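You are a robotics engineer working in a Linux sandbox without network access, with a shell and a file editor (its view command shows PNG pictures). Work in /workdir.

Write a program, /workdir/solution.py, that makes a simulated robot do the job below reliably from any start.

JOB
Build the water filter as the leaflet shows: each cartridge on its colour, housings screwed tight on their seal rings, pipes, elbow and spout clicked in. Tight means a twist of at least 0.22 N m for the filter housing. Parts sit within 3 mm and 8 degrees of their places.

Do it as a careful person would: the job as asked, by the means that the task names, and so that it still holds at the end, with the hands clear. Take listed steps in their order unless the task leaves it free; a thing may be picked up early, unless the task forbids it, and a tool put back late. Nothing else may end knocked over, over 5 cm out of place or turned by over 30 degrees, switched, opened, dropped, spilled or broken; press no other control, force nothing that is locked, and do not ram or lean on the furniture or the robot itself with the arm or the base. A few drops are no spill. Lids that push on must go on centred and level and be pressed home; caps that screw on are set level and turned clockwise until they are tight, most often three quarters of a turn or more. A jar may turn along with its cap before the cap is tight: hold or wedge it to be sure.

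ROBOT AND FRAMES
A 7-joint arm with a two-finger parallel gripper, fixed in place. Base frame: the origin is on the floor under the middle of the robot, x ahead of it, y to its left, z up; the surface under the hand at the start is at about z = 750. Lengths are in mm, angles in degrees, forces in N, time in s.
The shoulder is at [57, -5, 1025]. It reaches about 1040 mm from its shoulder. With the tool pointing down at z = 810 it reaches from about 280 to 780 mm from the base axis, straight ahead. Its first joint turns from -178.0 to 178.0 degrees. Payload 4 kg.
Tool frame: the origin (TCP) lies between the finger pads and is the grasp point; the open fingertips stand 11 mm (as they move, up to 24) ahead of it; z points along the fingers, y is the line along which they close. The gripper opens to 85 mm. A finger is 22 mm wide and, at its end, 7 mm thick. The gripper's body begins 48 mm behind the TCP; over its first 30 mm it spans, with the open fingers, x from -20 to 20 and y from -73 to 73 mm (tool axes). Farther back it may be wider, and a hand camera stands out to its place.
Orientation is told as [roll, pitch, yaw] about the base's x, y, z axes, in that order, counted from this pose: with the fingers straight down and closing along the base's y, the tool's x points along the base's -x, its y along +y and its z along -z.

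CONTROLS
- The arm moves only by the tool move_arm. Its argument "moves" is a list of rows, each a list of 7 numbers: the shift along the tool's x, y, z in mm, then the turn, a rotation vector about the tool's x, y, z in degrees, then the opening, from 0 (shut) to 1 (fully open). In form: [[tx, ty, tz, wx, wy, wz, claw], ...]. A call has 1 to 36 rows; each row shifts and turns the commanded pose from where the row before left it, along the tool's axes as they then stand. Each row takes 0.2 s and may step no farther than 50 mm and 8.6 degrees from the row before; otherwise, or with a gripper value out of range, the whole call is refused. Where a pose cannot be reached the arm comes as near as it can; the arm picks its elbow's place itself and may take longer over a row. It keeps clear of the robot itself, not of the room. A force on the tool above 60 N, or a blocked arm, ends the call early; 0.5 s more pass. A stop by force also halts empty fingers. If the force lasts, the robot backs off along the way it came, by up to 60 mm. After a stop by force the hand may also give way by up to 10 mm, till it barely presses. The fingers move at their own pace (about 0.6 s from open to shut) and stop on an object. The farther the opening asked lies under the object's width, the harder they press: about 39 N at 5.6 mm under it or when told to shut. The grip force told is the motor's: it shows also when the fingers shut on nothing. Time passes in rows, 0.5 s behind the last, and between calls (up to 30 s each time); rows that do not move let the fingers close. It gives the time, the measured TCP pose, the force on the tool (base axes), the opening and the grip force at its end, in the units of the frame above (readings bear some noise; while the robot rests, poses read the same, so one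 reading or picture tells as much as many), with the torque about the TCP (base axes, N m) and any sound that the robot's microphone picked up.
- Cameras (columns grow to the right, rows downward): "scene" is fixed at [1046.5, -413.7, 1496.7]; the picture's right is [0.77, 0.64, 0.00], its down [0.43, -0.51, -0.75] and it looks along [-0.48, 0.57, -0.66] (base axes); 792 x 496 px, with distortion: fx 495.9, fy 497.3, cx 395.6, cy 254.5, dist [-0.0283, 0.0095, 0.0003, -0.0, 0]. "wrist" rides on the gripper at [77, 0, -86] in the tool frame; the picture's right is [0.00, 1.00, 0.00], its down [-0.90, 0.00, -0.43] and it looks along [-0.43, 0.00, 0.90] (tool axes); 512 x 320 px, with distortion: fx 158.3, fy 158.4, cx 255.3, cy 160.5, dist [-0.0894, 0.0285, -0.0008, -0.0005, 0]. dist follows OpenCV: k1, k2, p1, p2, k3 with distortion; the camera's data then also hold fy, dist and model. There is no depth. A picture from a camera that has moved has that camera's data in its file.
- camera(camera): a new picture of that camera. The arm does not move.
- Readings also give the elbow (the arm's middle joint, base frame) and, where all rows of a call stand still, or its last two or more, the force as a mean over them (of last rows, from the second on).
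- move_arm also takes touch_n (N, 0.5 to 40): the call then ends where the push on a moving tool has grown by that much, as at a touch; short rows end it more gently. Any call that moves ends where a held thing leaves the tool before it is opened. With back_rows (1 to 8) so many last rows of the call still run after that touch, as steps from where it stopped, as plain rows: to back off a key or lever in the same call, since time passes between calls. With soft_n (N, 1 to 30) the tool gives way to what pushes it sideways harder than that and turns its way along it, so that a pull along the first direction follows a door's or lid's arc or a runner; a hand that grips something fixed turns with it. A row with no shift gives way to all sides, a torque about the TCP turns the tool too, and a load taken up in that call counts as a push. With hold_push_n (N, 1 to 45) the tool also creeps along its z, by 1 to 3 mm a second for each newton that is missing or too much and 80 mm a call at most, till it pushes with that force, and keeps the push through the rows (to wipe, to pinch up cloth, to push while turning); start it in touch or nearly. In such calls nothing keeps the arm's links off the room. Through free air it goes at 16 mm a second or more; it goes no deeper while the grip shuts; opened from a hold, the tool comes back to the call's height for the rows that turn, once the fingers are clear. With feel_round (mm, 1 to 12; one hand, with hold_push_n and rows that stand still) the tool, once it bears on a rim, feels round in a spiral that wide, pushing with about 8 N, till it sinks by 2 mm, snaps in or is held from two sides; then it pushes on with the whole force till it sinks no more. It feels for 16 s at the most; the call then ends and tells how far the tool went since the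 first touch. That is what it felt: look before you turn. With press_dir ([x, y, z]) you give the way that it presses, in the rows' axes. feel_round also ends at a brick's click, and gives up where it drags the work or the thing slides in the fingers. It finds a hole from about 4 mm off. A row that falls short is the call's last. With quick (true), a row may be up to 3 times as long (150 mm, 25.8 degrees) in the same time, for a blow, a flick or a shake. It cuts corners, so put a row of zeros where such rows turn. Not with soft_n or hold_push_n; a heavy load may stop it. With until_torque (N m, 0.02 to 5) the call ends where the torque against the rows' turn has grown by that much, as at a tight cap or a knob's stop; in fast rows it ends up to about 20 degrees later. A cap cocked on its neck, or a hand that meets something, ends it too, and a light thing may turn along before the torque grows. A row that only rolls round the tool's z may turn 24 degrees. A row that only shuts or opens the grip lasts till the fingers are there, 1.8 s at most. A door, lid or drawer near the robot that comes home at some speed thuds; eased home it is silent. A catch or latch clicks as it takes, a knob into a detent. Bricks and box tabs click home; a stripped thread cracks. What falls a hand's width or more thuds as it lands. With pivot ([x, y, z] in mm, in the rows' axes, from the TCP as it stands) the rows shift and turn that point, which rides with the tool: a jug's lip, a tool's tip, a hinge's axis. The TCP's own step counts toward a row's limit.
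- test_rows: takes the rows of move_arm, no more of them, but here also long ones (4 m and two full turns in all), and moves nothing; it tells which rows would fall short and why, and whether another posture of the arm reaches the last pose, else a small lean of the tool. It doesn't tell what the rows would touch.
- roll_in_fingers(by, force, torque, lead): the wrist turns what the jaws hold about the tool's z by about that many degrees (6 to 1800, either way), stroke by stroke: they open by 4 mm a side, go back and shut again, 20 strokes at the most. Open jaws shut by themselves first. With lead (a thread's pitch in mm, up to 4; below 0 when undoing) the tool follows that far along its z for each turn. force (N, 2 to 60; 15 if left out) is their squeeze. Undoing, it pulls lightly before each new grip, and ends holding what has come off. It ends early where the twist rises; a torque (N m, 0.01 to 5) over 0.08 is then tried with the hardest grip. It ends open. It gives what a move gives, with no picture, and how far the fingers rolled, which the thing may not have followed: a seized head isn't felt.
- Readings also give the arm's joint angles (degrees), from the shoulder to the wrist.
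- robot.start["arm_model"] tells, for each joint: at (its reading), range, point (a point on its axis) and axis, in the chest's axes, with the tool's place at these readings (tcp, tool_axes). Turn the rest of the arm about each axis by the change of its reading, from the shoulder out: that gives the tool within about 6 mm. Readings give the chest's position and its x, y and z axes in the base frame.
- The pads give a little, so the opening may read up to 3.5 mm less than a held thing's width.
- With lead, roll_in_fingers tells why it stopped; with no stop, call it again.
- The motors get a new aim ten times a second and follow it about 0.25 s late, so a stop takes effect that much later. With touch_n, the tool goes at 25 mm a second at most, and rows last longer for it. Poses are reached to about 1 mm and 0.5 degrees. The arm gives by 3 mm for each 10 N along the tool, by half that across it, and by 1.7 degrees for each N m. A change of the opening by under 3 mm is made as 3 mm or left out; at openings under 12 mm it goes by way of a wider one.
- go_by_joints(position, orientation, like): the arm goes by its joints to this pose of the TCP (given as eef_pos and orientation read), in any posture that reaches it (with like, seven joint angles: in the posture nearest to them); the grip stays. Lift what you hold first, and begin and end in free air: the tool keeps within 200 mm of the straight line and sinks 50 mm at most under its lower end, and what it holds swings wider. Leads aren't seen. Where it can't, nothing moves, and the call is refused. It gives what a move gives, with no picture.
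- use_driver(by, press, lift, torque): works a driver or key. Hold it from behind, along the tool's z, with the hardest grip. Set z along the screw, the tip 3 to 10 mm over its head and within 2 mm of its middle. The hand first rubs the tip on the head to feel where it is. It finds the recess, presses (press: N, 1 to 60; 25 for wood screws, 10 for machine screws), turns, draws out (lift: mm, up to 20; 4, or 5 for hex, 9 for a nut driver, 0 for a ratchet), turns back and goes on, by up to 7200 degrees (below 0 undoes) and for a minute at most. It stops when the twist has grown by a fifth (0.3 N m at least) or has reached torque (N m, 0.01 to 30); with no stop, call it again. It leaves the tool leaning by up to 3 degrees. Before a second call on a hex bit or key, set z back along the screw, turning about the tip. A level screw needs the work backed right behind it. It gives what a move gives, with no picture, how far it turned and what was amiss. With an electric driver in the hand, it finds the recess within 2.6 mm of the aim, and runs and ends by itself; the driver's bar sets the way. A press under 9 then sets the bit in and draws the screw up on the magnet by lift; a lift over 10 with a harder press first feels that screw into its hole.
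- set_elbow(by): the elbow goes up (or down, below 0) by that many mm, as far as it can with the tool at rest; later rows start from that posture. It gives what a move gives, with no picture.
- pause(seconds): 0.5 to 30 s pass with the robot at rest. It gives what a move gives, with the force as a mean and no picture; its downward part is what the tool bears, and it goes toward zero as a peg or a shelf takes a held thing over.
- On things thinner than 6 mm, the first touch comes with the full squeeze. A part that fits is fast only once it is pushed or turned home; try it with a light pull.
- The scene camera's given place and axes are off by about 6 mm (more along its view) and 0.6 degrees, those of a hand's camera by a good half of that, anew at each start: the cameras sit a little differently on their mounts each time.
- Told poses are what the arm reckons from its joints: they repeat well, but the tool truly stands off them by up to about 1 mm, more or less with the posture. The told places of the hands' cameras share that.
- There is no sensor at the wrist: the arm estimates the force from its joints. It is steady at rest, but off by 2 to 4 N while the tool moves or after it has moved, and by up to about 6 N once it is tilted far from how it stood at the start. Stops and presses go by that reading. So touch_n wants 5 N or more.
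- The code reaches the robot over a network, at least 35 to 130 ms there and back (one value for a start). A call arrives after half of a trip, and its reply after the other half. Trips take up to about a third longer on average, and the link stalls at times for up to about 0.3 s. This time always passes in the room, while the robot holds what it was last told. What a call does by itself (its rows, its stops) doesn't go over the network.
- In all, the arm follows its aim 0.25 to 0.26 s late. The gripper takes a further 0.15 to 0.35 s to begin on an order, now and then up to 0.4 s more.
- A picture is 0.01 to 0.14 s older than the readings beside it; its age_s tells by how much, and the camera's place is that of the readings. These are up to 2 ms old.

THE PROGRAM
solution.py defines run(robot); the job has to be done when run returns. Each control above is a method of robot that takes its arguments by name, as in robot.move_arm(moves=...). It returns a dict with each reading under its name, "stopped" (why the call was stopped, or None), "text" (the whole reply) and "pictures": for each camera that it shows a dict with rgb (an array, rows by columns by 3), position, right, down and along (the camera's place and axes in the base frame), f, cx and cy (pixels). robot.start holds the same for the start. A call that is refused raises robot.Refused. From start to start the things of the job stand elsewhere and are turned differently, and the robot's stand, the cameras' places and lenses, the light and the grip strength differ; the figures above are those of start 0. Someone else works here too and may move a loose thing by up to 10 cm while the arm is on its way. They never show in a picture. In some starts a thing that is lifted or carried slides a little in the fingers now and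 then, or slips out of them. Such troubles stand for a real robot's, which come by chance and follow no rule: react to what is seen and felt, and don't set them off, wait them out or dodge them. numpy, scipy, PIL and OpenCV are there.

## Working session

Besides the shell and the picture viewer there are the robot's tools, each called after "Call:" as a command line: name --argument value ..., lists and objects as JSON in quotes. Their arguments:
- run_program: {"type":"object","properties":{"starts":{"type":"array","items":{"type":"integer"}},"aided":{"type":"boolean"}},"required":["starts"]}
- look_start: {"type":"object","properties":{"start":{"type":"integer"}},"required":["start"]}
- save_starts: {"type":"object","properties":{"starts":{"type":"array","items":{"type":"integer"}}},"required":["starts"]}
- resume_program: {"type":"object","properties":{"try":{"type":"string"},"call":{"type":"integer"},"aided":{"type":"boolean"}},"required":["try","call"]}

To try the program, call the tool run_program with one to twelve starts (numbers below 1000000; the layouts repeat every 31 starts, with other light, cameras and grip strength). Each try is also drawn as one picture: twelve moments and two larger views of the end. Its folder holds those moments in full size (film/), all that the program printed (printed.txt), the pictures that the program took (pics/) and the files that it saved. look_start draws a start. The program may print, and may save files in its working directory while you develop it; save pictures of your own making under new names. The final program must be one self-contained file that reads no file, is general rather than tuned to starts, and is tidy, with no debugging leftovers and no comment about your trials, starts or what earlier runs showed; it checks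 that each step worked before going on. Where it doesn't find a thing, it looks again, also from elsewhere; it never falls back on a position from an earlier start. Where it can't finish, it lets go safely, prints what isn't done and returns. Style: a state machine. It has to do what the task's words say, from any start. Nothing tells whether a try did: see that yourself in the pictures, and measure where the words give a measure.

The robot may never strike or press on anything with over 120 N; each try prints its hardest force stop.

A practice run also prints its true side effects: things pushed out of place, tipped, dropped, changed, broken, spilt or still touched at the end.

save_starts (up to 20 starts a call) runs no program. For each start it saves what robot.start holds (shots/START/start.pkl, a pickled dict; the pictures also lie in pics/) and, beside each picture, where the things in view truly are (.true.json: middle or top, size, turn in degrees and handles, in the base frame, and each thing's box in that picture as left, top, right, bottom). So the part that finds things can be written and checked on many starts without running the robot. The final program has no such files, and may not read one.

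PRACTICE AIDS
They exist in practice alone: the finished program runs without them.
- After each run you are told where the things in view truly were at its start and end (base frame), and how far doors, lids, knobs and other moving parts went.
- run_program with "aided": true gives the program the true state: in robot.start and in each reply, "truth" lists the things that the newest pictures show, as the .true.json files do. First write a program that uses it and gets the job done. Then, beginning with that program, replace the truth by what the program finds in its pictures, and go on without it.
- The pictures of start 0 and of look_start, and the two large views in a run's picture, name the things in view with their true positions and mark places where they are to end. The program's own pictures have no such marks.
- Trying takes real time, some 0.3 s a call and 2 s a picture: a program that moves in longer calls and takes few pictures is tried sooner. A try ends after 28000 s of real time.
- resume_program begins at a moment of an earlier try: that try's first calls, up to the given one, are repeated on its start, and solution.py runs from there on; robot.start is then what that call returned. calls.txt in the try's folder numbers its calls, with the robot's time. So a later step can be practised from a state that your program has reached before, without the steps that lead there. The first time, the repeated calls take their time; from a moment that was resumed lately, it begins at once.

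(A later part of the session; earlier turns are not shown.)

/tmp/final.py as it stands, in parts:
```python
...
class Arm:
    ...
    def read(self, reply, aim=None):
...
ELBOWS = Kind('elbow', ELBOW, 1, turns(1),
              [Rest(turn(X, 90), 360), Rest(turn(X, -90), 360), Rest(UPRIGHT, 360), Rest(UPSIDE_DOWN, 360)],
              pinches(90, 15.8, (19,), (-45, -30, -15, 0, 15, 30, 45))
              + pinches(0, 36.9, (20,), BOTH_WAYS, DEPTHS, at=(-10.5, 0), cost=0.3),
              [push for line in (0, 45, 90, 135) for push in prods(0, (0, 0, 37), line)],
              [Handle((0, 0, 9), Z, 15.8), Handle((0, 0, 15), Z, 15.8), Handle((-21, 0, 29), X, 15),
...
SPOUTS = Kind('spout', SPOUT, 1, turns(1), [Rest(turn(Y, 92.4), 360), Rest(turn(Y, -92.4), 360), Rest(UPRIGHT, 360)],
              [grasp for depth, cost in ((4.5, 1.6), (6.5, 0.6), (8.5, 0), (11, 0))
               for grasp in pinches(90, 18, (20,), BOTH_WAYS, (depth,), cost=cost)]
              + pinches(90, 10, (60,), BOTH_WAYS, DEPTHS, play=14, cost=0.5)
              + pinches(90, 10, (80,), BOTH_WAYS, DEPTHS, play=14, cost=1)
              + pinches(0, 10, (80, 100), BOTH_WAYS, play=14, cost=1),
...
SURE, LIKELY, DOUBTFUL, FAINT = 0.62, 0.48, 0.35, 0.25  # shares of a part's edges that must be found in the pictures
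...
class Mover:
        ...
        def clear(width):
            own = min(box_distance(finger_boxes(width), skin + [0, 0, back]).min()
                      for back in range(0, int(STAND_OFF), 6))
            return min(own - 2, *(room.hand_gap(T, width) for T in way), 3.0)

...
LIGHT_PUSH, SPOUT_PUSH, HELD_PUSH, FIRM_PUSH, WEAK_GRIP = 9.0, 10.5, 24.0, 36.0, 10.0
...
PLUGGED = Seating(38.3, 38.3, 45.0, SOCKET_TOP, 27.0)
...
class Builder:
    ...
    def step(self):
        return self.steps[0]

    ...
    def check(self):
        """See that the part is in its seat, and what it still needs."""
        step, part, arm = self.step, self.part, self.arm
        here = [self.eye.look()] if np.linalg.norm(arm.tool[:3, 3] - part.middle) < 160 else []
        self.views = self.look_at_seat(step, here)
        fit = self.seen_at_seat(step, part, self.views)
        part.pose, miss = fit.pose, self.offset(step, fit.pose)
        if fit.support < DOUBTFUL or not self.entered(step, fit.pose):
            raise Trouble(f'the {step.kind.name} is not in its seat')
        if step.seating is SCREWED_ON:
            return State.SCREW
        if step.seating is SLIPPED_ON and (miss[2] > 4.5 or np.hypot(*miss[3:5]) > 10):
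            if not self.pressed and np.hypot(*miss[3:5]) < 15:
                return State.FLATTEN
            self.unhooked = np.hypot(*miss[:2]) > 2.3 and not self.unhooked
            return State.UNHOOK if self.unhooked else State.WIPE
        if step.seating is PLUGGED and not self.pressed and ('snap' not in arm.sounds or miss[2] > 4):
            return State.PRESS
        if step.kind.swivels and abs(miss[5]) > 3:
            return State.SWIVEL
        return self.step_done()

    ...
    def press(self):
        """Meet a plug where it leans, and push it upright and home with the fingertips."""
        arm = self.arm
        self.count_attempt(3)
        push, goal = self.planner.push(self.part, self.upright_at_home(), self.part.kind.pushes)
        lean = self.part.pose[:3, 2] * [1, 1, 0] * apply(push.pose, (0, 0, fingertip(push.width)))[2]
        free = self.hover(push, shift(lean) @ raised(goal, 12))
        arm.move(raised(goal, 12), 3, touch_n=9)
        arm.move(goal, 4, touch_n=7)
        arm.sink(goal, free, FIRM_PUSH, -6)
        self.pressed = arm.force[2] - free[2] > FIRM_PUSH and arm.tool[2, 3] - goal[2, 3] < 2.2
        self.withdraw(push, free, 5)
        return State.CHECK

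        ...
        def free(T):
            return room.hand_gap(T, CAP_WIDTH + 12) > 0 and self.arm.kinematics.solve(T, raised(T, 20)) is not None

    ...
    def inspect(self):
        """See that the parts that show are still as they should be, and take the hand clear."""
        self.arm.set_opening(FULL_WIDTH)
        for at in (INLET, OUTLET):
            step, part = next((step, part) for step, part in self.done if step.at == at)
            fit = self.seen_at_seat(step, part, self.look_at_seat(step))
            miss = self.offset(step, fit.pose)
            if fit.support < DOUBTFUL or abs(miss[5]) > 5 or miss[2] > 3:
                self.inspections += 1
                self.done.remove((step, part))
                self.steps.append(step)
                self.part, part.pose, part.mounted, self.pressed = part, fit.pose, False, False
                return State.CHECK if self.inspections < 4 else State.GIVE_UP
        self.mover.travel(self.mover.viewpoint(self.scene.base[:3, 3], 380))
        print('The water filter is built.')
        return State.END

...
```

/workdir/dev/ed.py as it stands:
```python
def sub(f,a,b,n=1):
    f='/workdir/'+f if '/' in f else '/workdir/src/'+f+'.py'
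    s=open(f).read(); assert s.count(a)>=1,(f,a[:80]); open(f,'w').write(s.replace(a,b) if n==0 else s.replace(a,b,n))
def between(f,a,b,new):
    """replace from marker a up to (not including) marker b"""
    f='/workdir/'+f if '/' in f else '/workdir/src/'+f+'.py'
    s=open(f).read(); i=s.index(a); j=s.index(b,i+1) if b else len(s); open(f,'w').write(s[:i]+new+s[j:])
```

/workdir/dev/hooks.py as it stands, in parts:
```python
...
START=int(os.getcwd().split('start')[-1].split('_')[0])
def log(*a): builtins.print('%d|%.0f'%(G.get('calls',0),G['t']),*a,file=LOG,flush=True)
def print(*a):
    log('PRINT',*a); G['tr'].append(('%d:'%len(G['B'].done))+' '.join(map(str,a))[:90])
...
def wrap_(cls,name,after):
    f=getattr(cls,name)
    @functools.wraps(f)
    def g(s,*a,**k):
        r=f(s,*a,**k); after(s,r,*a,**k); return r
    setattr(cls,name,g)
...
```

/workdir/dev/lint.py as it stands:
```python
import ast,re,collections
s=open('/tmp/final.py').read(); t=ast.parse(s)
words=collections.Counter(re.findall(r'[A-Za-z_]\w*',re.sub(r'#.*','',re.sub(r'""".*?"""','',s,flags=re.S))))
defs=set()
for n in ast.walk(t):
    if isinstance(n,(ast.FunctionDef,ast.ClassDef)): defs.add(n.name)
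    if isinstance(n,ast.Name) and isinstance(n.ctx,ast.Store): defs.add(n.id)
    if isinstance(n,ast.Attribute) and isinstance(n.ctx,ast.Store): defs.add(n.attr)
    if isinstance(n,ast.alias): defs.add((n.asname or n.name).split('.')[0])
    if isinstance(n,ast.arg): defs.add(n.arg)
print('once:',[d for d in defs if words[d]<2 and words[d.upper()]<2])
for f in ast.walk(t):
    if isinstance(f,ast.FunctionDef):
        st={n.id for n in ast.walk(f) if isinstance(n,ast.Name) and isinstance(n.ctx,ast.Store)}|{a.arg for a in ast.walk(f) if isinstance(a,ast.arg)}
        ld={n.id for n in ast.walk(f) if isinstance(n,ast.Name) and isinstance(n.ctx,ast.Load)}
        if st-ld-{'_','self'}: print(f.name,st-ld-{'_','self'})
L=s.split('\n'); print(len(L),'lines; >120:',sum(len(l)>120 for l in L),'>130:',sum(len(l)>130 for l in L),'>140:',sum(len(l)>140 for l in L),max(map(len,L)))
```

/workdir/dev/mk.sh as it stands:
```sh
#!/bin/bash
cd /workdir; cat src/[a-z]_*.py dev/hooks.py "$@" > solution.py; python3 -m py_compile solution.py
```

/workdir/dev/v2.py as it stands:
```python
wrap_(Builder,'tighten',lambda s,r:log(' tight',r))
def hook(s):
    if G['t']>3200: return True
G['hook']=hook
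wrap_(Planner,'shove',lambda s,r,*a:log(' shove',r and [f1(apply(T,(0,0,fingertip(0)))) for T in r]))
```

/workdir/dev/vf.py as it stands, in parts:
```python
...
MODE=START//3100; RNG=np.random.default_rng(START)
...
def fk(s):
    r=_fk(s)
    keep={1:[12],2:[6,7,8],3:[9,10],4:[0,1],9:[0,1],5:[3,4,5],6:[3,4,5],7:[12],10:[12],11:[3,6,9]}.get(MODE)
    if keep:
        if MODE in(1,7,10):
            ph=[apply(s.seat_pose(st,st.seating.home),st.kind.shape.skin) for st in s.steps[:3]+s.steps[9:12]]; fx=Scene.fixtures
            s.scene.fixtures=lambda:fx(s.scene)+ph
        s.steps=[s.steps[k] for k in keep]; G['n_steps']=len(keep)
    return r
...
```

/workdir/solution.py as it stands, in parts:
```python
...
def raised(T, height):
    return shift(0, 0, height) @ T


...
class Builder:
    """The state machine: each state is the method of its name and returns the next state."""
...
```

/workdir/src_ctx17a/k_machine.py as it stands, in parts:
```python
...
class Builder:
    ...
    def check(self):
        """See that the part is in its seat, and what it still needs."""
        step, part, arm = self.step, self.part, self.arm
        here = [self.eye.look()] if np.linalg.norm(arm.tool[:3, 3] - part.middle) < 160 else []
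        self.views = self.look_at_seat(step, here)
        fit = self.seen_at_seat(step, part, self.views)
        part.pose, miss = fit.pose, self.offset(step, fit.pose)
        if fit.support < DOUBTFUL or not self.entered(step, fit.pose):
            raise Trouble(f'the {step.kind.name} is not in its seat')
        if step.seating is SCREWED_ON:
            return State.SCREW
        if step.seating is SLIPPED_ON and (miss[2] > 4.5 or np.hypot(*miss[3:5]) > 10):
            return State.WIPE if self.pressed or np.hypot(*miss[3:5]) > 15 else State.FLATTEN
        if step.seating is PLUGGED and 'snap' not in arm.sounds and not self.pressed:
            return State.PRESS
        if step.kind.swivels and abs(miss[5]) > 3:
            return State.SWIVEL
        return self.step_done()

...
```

View /workdir/dev/z.png

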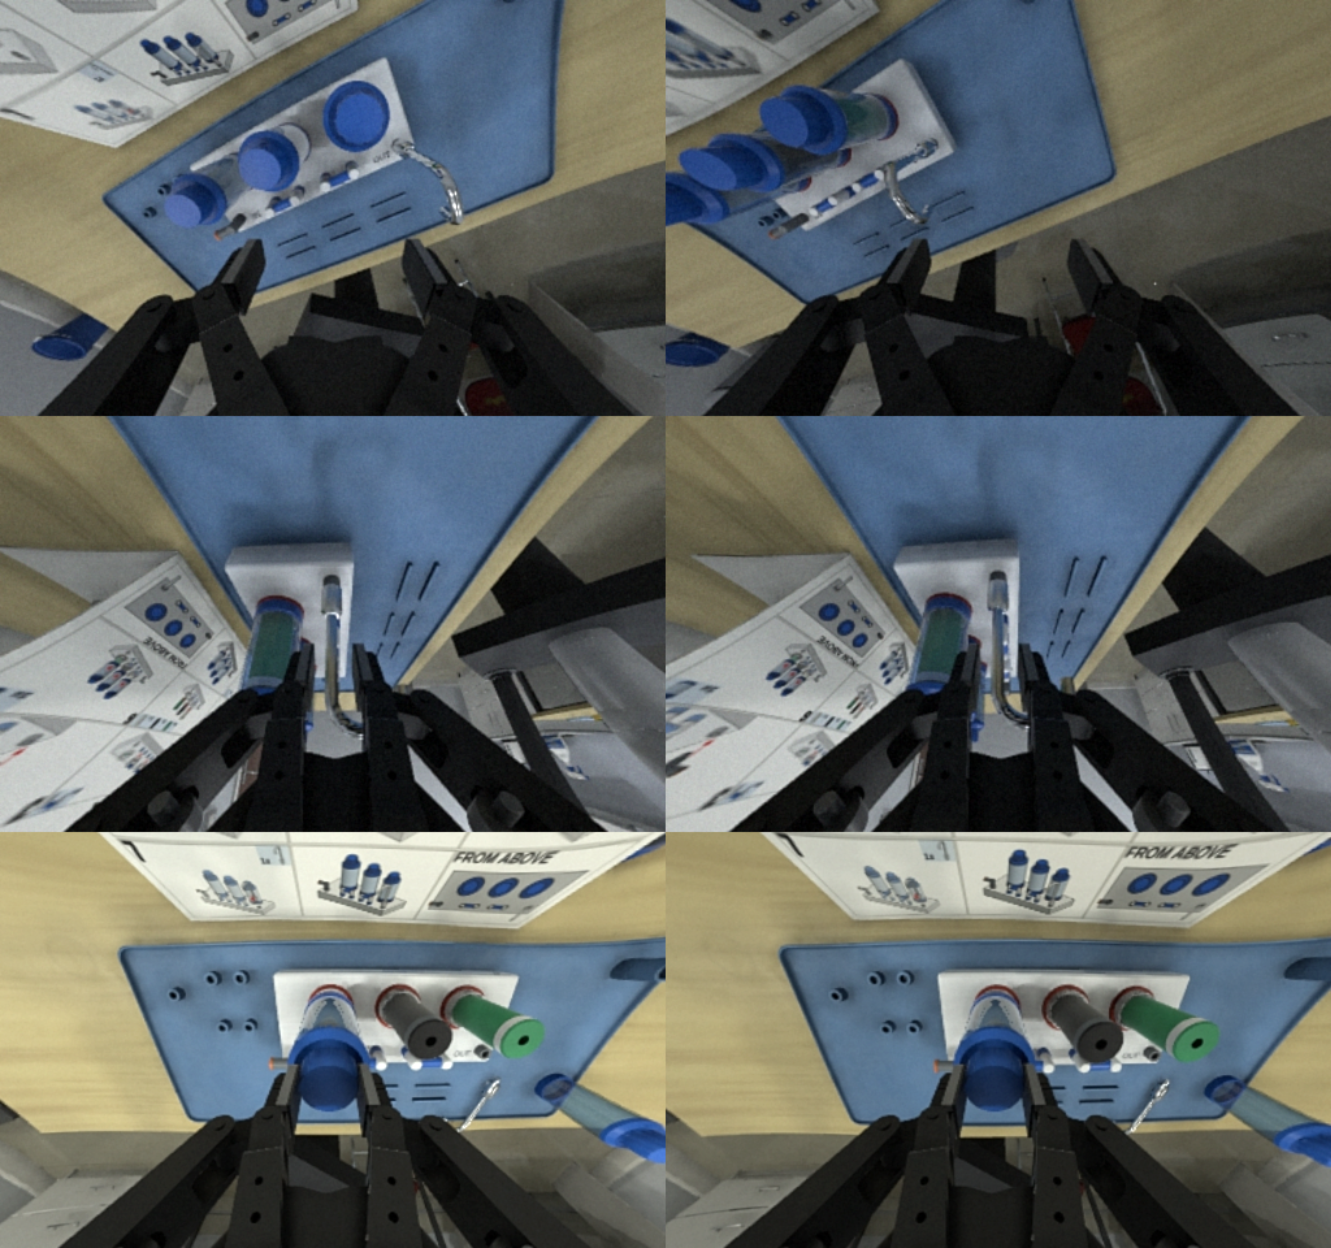

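```bash
cd /workdir; cat > /tmp/e.py <<'EOF'
exec(open('/workdir/dev/ed.py').read())
sub('k_machine','''        """Meet a plug where it leans, and push it upright and home with the fingertips."""
''','''        """Meet a plug where it leans, and push it upright and home with the fingertips.

        The spout is pushed by a grip anywhere on its pipe, so the hand's height does not tell whether it is home.
        """
''')
sub('k_machine',"""        self.pressed = arm.force[2] - free[2] > FIRM_PUSH and arm.tool[2, 3] - goal[2, 3] < 2.2
""","""        load, height = arm.force[2] - free[2], arm.tool[2, 3] - goal[2, 3]
        firm = load > HELD_PUSH if self.step.kind is SPOUTS else load > FIRM_PUSH and height < 2.2
        self.pressed = firm or (self.step.kind.swivels and 'snap' in arm.sounds)
""")
sub('k_machine',"""            if fit.support < DOUBTFUL or abs(miss[5]) > 5 or miss[2] > 3:
""","""            raised_yet = miss[2] > 3 and not (part is self.part and self.pressed)
            if fit.support < DOUBTFUL or abs(miss[5]) > 5 or raised_yet:
""".replace('raised_yet','too_high'))
EOF
python3 /tmp/e.py; cat src/[a-z]_*.py > solution.py; cp solution.py /tmp/final.py; python3 dev/lint.py; python3 -m py_compile solution.py; diff final_040.py solution.py; grep -n -A12 "^PIPES = \|^ELBOWS = " src/g_kinds.py | grep -n "swivels"
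```

```text
once: ['__post_init__']
2566 lines; >120: 0 >130: 0 >140: 0 120
2373c2373,2376
<         """Meet a plug where it leans, and push it upright and home with the fingertips."""
---
>         """Meet a plug where it leans, and push it upright and home with the fingertips.
> 
>         The spout is pushed by a grip anywhere on its pipe, so the hand's height does not tell whether it is home.
>         """
2382c2385,2387
<         self.pressed = arm.force[2] - free[2] > FIRM_PUSH and arm.tool[2, 3] - goal[2, 3] < 2.2
---
>         load, height = arm.force[2] - free[2], arm.tool[2, 3] - goal[2, 3]
>         firm = load > HELD_PUSH if self.step.kind is SPOUTS else load > FIRM_PUSH and height < 2.2
>         self.pressed = firm or (self.step.kind.swivels and 'snap' in arm.sounds)
2509c2514,2515
<             if fit.support < DOUBTFUL or abs(miss[5]) > 5 or miss[2] > 3:
---
>             too_high = miss[2] > 3 and not (part is self.part and self.pressed)
>             if fit.support < DOUBTFUL or abs(miss[5]) > 5 or too_high:
12:122-               Handle((0, 0, 18.5), Z, 37, True), Handle((-10.5, 0, 29), X, 36.9, True)], swivels=True)
```

```bash
cd /workdir; cp -r src src_ctx17c; cp solution.py final_041.py; sed -i 's/11:\[3,6,9\]}/11:[3,6,9],12:[2,12]}/; s/if MODE in(1,7,10):/if MODE in(1,7,10,12):/; s/s.steps\[:3\]+s.steps\[9:12\]/s.steps[:2 if MODE==12 else 3]+s.steps[9:12]/' dev/vf.py; cat >> dev/vf.py <<'EOF'
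if MODE==12:
    G['hook']=lambda s:G['t']>1200
    _sas=Builder.seen_at_seat
    def sas12(s,step,part,views):
        f=_sas(s,step,part,views); bias=4.5 if START%2 or G['state']=='inspect' else 0
        return f._replace(pose=raised(f.pose,bias))
    Builder.seen_at_seat=sas12
    wrap_(Builder,'press',lambda s,r:log(' pressed',s.pressed))
EOF
dev/mk.sh dev/v2.py dev/vf.py; grep -n "G\['state'\]=" dev/hooks.py | head -2; python3 -c "print([37200+31*k+l for k,l in ((0,23),(1,23),(0,1),(1,5))])"
```

```text
72:                G['state']=n; log(n.upper(),len(s.done),s.step.kind.name if s.steps else '','real %d'%(time.time()-G['t0']))
[37223, 37254, 37201, 37236]
```

Call:
run_program --starts '[37223,37254,37201,37236]'

```text
start 37223: the program ran to its end; ended at 1049 s after 728 calls; force stops 0; side effects: none; picture: runs/041_start37223/film.png
truly, at the start (base frame, mm): filter base middle [532.0, 334.0, 781.0], turned -45.0 degrees; seal ring middle [361.0, 297.0, 766.0], turned -45.0 degrees; sediment cartridge middle [266.0, 365.0, 805.0], turned 140.0 degrees; seal ring middle [428.0, 230.0, 766.0], turned -45.0 degrees; carbon cartridge middle [214.0, 401.0, 805.0], turned 154.0 degrees; seal ring middle [495.0, 163.0, 766.0], turned -45.0 degrees; mineral cartridge middle [161.0, 452.0, 805.0], turned -119.0 degrees; filter housing middle [716.0, 200.0, 818.0], turned -45.0 degrees; filter housing middle [581.0, 123.0, 818.0], turned -117.0 degrees; filter housing middle [588.0, 16.0, 818.0], turned -128.0 degrees; link pipe middle [424.0, 500.0, 773.0], turned 171.0 degrees; link pipe middle [270.0, 454.0, 773.0], turned -151.0 degrees; inlet elbow middle [175.0, 530.0, 758.0], turned 148.0 degrees; filter spout middle [743.0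, 119.0, 763.0], turned 18.0 degrees; filter kit tray middle [490.0, 292.0, 770.0], turned -45.0 degrees
truly, at the end (base frame, mm): filter base middle [532.0, 335.0, 781.0], turned -45.0 degrees; seal ring middle [361.0, 297.0, 766.0], turned -45.0 degrees; sediment cartridge middle [266.0, 365.0, 805.0], turned 140.0 degrees; seal ring middle [428.0, 230.0, 766.0], turned -45.0 degrees; carbon cartridge middle [214.0, 401.0, 805.0], turned 154.0 degrees; seal ring middle [495.0, 163.0, 766.0], turned -45.0 degrees; mineral cartridge middle [160.0, 452.0, 805.0], turned -119.0 degrees; filter housing middle [716.0, 200.0, 818.0], turned -45.0 degrees; filter housing middle [581.0, 123.0, 818.0], turned -117.0 degrees; filter housing middle [588.0, 16.0, 818.0], turned -128.0 degrees; link pipe middle [424.0, 500.0, 773.0], turned 171.0 degrees; link pipe middle [270.0, 454.0, 773.0], turned -151.0 degrees; inlet elbow middle [402.0, 406.0, 811.0], turned -46.0 degrees; filter spout middle [581.0, 195.0, 865.0], turned -46.0 degrees; filter kit tray middle [490.0, 292.0, 770.0], turned -45.0 degrees
done 1 t=1049 real=1090 1:PRESS: the spout cannot be pressed | 1:PRESS: the spout cannot be pressed | 1:PRESS: the spout cannot be pressed | 1:PRESS: the spout cannot be pressed | 1:PRESS: the spout cannot be pressed | 1:PRESS: the spout cannot be pressed | 1:Not done: spout

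start 37254: the program ran to its end; ended at 609 s after 387 calls; force stops 0; side effects: none; picture: runs/041_start37254/film.png
truly, at the start (base frame, mm): filter base middle [532.0, 334.0, 781.0], turned -45.0 degrees; seal ring middle [361.0, 297.0, 766.0], turned -45.0 degrees; sediment cartridge middle [266.0, 365.0, 805.0], turned 140.0 degrees; seal ring middle [428.0, 230.0, 766.0], turned -45.0 degrees; carbon cartridge middle [214.0, 401.0, 805.0], turned 154.0 degrees; seal ring middle [495.0, 163.0, 766.0], turned -45.0 degrees; mineral cartridge middle [161.0, 452.0, 805.0], turned -119.0 degrees; filter housing middle [716.0, 200.0, 818.0], turned -45.0 degrees; filter housing middle [581.0, 123.0, 818.0], turned -117.0 degrees; filter housing middle [588.0, 16.0, 818.0], turned -128.0 degrees; link pipe middle [424.0, 500.0, 773.0], turned 171.0 degrees; link pipe middle [270.0, 454.0, 773.0], turned -151.0 degrees; inlet elbow middle [175.0, 530.0, 758.0], turned 148.0 degrees; filter spout middle [743.0, 119.0, 763.0], turned 18.0 degrees; filter kit tray middle [490.0, 292.0, 770.0], turned -45.0 degrees; filter leaflet middle [659.0, 539.0, 883.0], turned -48.0 degrees
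truly, at the end (base frame, mm): filter base middle [533.0, 335.0, 781.0], turned -45.0 degrees; seal ring middle [361.0, 297.0, 766.0], turned -45.0 degrees; sediment cartridge middle [266.0, 365.0, 805.0], turned 140.0 degrees; seal ring middle [428.0, 230.0, 766.0], turned -45.0 degrees; carbon cartridge middle [214.0, 401.0, 805.0], turned 154.0 degrees; seal ring middle [495.0, 163.0, 766.0], turned -45.0 degrees; mineral cartridge middle [161.0, 452.0, 805.0], turned -119.0 degrees; filter housing middle [716.0, 200.0, 818.0], turned -45.0 degrees; filter housing middle [581.0, 123.0, 818.0], turned -117.0 degrees; filter housing middle [588.0, 16.0, 818.0], turned -128.0 degrees; link pipe middle [424.0, 500.0, 773.0], turned 171.0 degrees; link pipe middle [270.0, 454.0, 773.0], turned -151.0 degrees; inlet elbow middle [402.0, 406.0, 811.0], turned -44.0 degrees; filter spout middle [582.0, 195.0, 865.0], turned -44.0 degrees; filter kit tray middle [490.0, 292.0, 770.0], turned -45.0 degrees
done 1 t=608 real=676 1:Not done: spout

start 37201: the program ran to its end; ended at 1051 s after 449 calls; force stops 0; side effects: none; picture: runs/041_start37201/film.png
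truly, at the start (base frame, mm): filter base middle [658.0, 359.0, 781.0], turned 133.0 degrees; seal ring middle [423.0, 366.0, 766.0], turned -47.0 degrees; sediment cartridge middle [443.0, 665.0, 805.0], turned 174.0 degrees; seal ring middle [488.0, 297.0, 766.0], turned -47.0 degrees; carbon cartridge middle [360.0, 470.0, 805.0], turned 25.0 degrees; seal ring middle [553.0, 228.0, 766.0], turned -47.0 degrees; mineral cartridge middle [239.0, 522.0, 805.0], turned 74.0 degrees; filter housing middle [902.0, 332.0, 813.0], turned -168.0 degrees; filter housing middle [781.0, 154.0, 818.0], turned -27.0 degrees; filter housing middle [667.0, 122.0, 818.0], turned 179.0 degrees; link pipe middle [502.0, 521.0, 773.0], turned -40.0 degrees; link pipe middle [330.0, 663.0, 771.0], turned 3.0 degrees; inlet elbow middle [350.0, 400.0, 763.0], turned 125.0 degrees; filter spout middle [855.0, 238.0, 763.0], turned 5.0 degrees
truly, at the end (base frame, mm): filter base middle [658.0, 359.0, 781.0], turned 133.0 degrees; seal ring middle [423.0, 366.0, 766.0], turned -47.0 degrees; sediment cartridge middle [443.0, 665.0, 805.0], turned 174.0 degrees; seal ring middle [488.0, 297.0, 766.0], turned -47.0 degrees; carbon cartridge middle [360.0, 470.0, 805.0], turned 25.0 degrees; seal ring middle [553.0, 228.0, 766.0], turned -47.0 degrees; mineral cartridge middle [239.0, 522.0, 805.0], turned 74.0 degrees; filter housing middle [902.0, 332.0, 813.0], turned -168.0 degrees; filter housing middle [781.0, 154.0, 818.0], turned -27.0 degrees; filter housing middle [667.0, 122.0, 818.0], turned 179.0 degrees; link pipe middle [502.0, 521.0, 773.0], turned -40.0 degrees; link pipe middle [330.0, 663.0, 771.0], turned 3.0 degrees; inlet elbow middle [336.0, 374.0, 763.0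], turned -7.0 degrees; filter spout middle [855.0, 238.0, 763.0], turned 9.0 degrees; filter kit tray middle [552.0, 357.0, 770.0], turned -47.0 degrees
done 0 t=1051 real=1129 0:PLAN: the elbow has been tried too often | 0:Not done: elbow, spout

start 37236: the program ran to its end; ended at 479 s after 340 calls; force stops 0; side effects: none; picture: runs/041_start37236/film.png
truly, at the start (base frame, mm): filter base middle [482.0, 334.0, 781.0], turned -45.0 degrees; seal ring middle [310.0, 297.0, 766.0], turned -45.0 degrees; sediment cartridge middle [260.0, 400.0, 805.0], turned -43.0 degrees; seal ring middle [377.0, 230.0, 766.0], turned -45.0 degrees; carbon cartridge middle [212.0, 554.0, 805.0], turned 153.0 degrees; seal ring middle [444.0, 163.0, 766.0], turned -45.0 degrees; mineral cartridge middle [169.0, 456.0, 805.0], turned -131.0 degrees; filter housing middle [712.0, 192.0, 818.0], turned 130.0 degrees; filter housing middle [587.0, 45.0, 818.0], turned 159.0 degrees; filter housing middle [509.0, 99.0, 818.0], turned 129.0 degrees; link pipe middle [362.0, 532.0, 775.0], turned -45.0 degrees; link pipe middle [186.0, 272.0, 758.0], turned 112.0 degrees; inlet elbow middle [304.0, 632.0, 765.0], turned -41.0 degrees; filter spout middle [740.0, 133.0, 828.0], turned -45.0 degrees
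truly, at the end (base frame, mm): filter base middle [482.0, 335.0, 781.0], turned -45.0 degrees; seal ring middle [310.0, 297.0, 766.0], turned -45.0 degrees; sediment cartridge middle [260.0, 400.0, 805.0], turned -43.0 degrees; seal ring middle [377.0, 230.0, 766.0], turned -45.0 degrees; carbon cartridge middle [212.0, 554.0, 805.0], turned 153.0 degrees; seal ring middle [444.0, 163.0, 766.0], turned -45.0 degrees; mineral cartridge middle [169.0, 456.0, 805.0], turned -131.0 degrees; filter housing middle [712.0, 192.0, 818.0], turned 130.0 degrees; filter housing middle [587.0, 45.0, 818.0], turned 159.0 degrees; filter housing middle [509.0, 99.0, 818.0], turned 128.0 degrees; link pipe middle [362.0, 532.0, 775.0], turned -45.0 degrees; link pipe middle [186.0, 272.0, 758.0], turned 112.0 degrees; inlet elbow middle [351.0, 406.0, 811.0], turned -45.0 degrees; filter spout middle [529.0, 196.0, 865.0], turned -46.0 degrees; filter kit tray middle [439.0, 292.0, 770.0], turned -45.0 degrees
done 1 t=479 real=568 1:Not done: spout
```

```bash
cd /workdir; grep -E " plan " runs/041_start37201/log.txt | cut -c1-110 | head -4; for r in 37223 37254 37236; do echo == $r; grep -E "pressed|INSPECT|SWIVEL|PRESS |GIVE|atseat" runs/041_start$r/log.txt | sed -E 's/^[0-9|]+ +//; s/ real.*//; s/atseat ([0-9.]+)\/[0-9]+ \[[^ ]+ [^ ]+ ([^ ]+) [^ ]+ [^ ]+ ([^ ]+)\]/(\1 z\2 y\3)/' | head -48 | tr '\n' ' '; echo; done; awk '/ PRESS .*spout/{p=1;n++} /CHECK/{p=0} p&&n==1' runs/041_start37254/log.txt | cut -c1-100 | tail -18
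```

```text
56|93  plan NONE
72|135  plan NONE
88|174  plan NONE
104|215  plan NONE
== 37223
(0.84 z0.2 y57.4) PRESS 0 elbow pressed True (0.92 z1.1 y59.6) SWIVEL 0 elbow (0.95 z1.0 y0.3) (0.50 z0.3 y45.8) PRESS 1 spout pressed True (0.58 z0.9 y47.3) SWIVEL 1 spout (0.51 z-4.3 y-8.1) SWIVEL 1 spout (0.52 z1.6 y9.5) SWIVEL 1 spout (0.70 z-2.7 y-2.5) INSPECT 2  (0.93 z1.6 y0.2) (0.90 z1.2 y0.6) PRESS 1 elbow pressed True (0.93 z-0.3 y0.4) INSPECT 2  (0.90 z0.6 y0.1) (0.57 z2.1 y0.9) (0.65 z4.3 y-2.4) PRESS 1 spout PRINT PRESS: the spout cannot be pressed (0.56 z2.7 y1.7) (0.46 z6.6 y23.7) (0.38 z8.0 y80.6) (0.41 z-1.3 y90.8) (0.41 z-1.3 y90.8) (0.30 z-7.1 y172.9) (0.31 z-2.9 y179.8) (0.44 z8.4 y-138.4) (0.44 z8.4 y-138.4) (0.46 z-2.4 y-89.1) (0.44 z11.3 y-80.1) (0.56 z0.2 y-3.4) (0.67 z4.8 y-2.7) PRESS 1 spout PRINT PRESS: the spout cannot be pressed (0.57 z0.9 y-1.5) (0.47 z7.3 y14.2) (0.38 z1.5 y79.7) (0.38 z2.2 y89.1) (0.38 z2.2 y89.1) 
== 37254
(0.89 z-0.5 y58.2) SWIVEL 0 elbow (0.91 z1.5 y1.6) (0.55 z1.7 y46.3) SWIVEL 1 spout (0.53 z2.5 y2.4) INSPECT 2  (0.91 z1.3 y2.1) (0.92 z1.7 y1.8) PRESS 1 elbow pressed True (0.92 z0.5 y1.8) INSPECT 2  (0.90 z0.6 y1.9) (0.60 z1.9 y-0.6) (0.65 z-2.4 y-1.0) PRESS 1 spout pressed True (0.58 z1.5 y0.8) INSPECT 2  (0.94 z0.7 y1.9) (0.92 z1.3 y2.3) PRESS 1 elbow pressed True (0.91 z0.5 y1.8) INSPECT 2  (0.90 z0.7 y2.1) (0.68 z1.3 y0.8) GIVE_UP 1 spout 
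== 37236
(0.93 z0.1 y104.4) SWIVEL 0 elbow (0.92 z2.0 y0.9) (0.68 z1.3 y-0.8) INSPECT 2  (0.92 z0.8 y0.6) (0.91 z0.1 y0.7) PRESS 1 elbow pressed True (0.94 z-0.2 y1.4) INSPECT 2  (0.94 z0.2 y0.6) (0.60 z1.6 y-1.4) (0.74 z-2.0 y-3.3) PRESS 1 spout pressed True (0.58 z8.1 y-0.7) INSPECT 2  (0.92 z0.2 y0.3) (0.94 z0.0 y0.6) PRESS 1 elbow pressed True (0.92 z0.0 y1.1) INSPECT 2  (0.95 z0.5 y0.3) (0.63 z0.4 y-3.0) GIVE_UP 1 spout 
308|509    . move 3  p [581.0 216.2 868.6] F [-0.6 -2.4 8.1] Mz -0.04 w 9.9 g44   
309|510    . move 3  p [580.4 216.2 868.4] F [-0.6 -2.2 12.5] Mz -0.01 w 9.9 g45   
310|511    . move 3  p [580.0 216.1 868.3] F [-0.5 -2.1 16.4] Mz 0.06 w 9.9 g44   
311|512    . move 3  p [579.8 216.3 868.3] F [-1.7 -2.2 21.8] Mz 0.06 w 9.9 g44   
312|514    . move 3  p [579.5 216.3 868.1] F [-1.1 -2.7 26.9] Mz 0.13 w 9.9 g43   
313|515    . move 3  p [579.4 216.3 867.9] F [0.1 -2.6 29.8] Mz 0.10 w 9.9 g44   
314|516    . move 3  p [579.4 216.1 865.6] F [1.7 -2.8 31.4] Mz 0.23 w 9.9 g44   
315|517    . move 3  p [579.4 216.1 862.2] F [1.6 -2.3 31.2] Mz 0.34 w 9.9 g44   
316|518    . move 3  p [579.2 216.2 858.7] F [1.3 -2.2 31.4] Mz 0.27 w 9.9 g44   
317|520    . move 3  p [579.0 216.4 856.7] F [2.1 -2.0 31.4] Mz 0.20 w 9.9 g44   
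318|521    . move 3  p [579.0 216.4 856.6] F [0.6 -2.2 37.1] Mz 0.16 w 9.9 g44   
319|522    . move 3  p [578.9 216.3 856.3] F [1.0 -1.6 41.7] Mz 0.18 w 9.9 g44   
320|524    . move 8  p [581.1 216.3 857.2] F [-1.6 -3.3 12.6] Mz 0.07 w 9.9 g44   
321|526    . move 4  p [581.2 216.3 857.3] F [1.9 -2.9 5.1] Mz 0.08 w 9.9 g44   
322|527    . move 1  p [580.4 217.1 855.1] F [1.8 -2.4 3.8] Mz 0.15 w 24.3 g0   
323|527    . move 1  p [580.1 217.2 860.4] F [1.7 -2.4 1.2] Mz 0.13 w 24.3 g0   
324|529    . move 4  p [541.9 228.5 883.1] F [2.2 -2.0 1.8] Mz 0.12 w 24.3 g0   
324|529  pressed True
```

```bash
cd /workdir; cat > /tmp/e.py <<'EOF'
exec(open('/workdir/dev/ed.py').read())
sub('k_machine',"if step.seating is PLUGGED and not self.pressed and ('snap' not in arm.sounds or miss[2] > 4):","if step.seating is PLUGGED and 'snap' not in arm.sounds and not self.pressed:")
sub('k_machine',"""        firm = load > HELD_PUSH if self.step.kind is SPOUTS else load > FIRM_PUSH and height < 2.2
        self.pressed = firm or (self.step.kind.swivels and 'snap' in arm.sounds)
""","""        self.pressed = load > HELD_PUSH if self.step.kind is SPOUTS else load > FIRM_PUSH and height < 2.2
""")
sub('k_machine',"too_high = miss[2] > 3 and not (part is self.part and self.pressed)","too_high = miss[2] > 3 and step.kind is ELBOWS")
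sub('k_machine',"part, fit.pose, False, False","part, fit.pose, False, not too_high")
sub('k_machine','''        """See that the parts that show are still as they should be, and take the hand clear."""
''','''        """See that the parts that show are still as they should be, and take the hand clear.

        Pictures do not tell the shiny spout's height well enough; it has just been heard or felt to be home.
        """
''')
EOF
python3 /tmp/e.py; cat src/[a-z]_*.py > solution.py; cp solution.py /tmp/final.py; python3 dev/lint.py; python3 -m py_compile solution.py; diff final_040.py solution.py; cp solution.py final_042.py; cp -r src src_ctx17d
```

```text
once: ['__post_init__']
2568 lines; >120: 0 >130: 0 >140: 0 120
2341c2341
<         if step.seating is PLUGGED and not self.pressed and ('snap' not in arm.sounds or miss[2] > 4):
---
>         if step.seating is PLUGGED and 'snap' not in arm.sounds and not self.pressed:
2373c2373,2376
<         """Meet a plug where it leans, and push it upright and home with the fingertips."""
---
>         """Meet a plug where it leans, and push it upright and home with the fingertips.
> 
>         The spout is pushed by a grip anywhere on its pipe, so the hand's height does not tell whether it is home.
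>         """
2382c2385,2386
<         self.pressed = arm.force[2] - free[2] > FIRM_PUSH and arm.tool[2, 3] - goal[2, 3] < 2.2
---
>         load, height = arm.force[2] - free[2], arm.tool[2, 3] - goal[2, 3]
>         self.pressed = load > HELD_PUSH if self.step.kind is SPOUTS else load > FIRM_PUSH and height < 2.2
2503c2507,2510
<         """See that the parts that show are still as they should be, and take the hand clear."""
---
>         """See that the parts that show are still as they should be, and take the hand clear.
> 
>         Pictures do not tell the shiny spout's height well enough; it has just been heard or felt to be home.
>         """
2509c2516,2517
<             if fit.support < DOUBTFUL or abs(miss[5]) > 5 or miss[2] > 3:
---
>             too_high = miss[2] > 3 and step.kind is ELBOWS
>             if fit.support < DOUBTFUL or abs(miss[5]) > 5 or too_high:
2513c2521
<                 self.part, part.pose, part.mounted, self.pressed = part, fit.pose, False, False
---
>                 self.part, part.pose, part.mounted, self.pressed = part, fit.pose, False, not too_high
```

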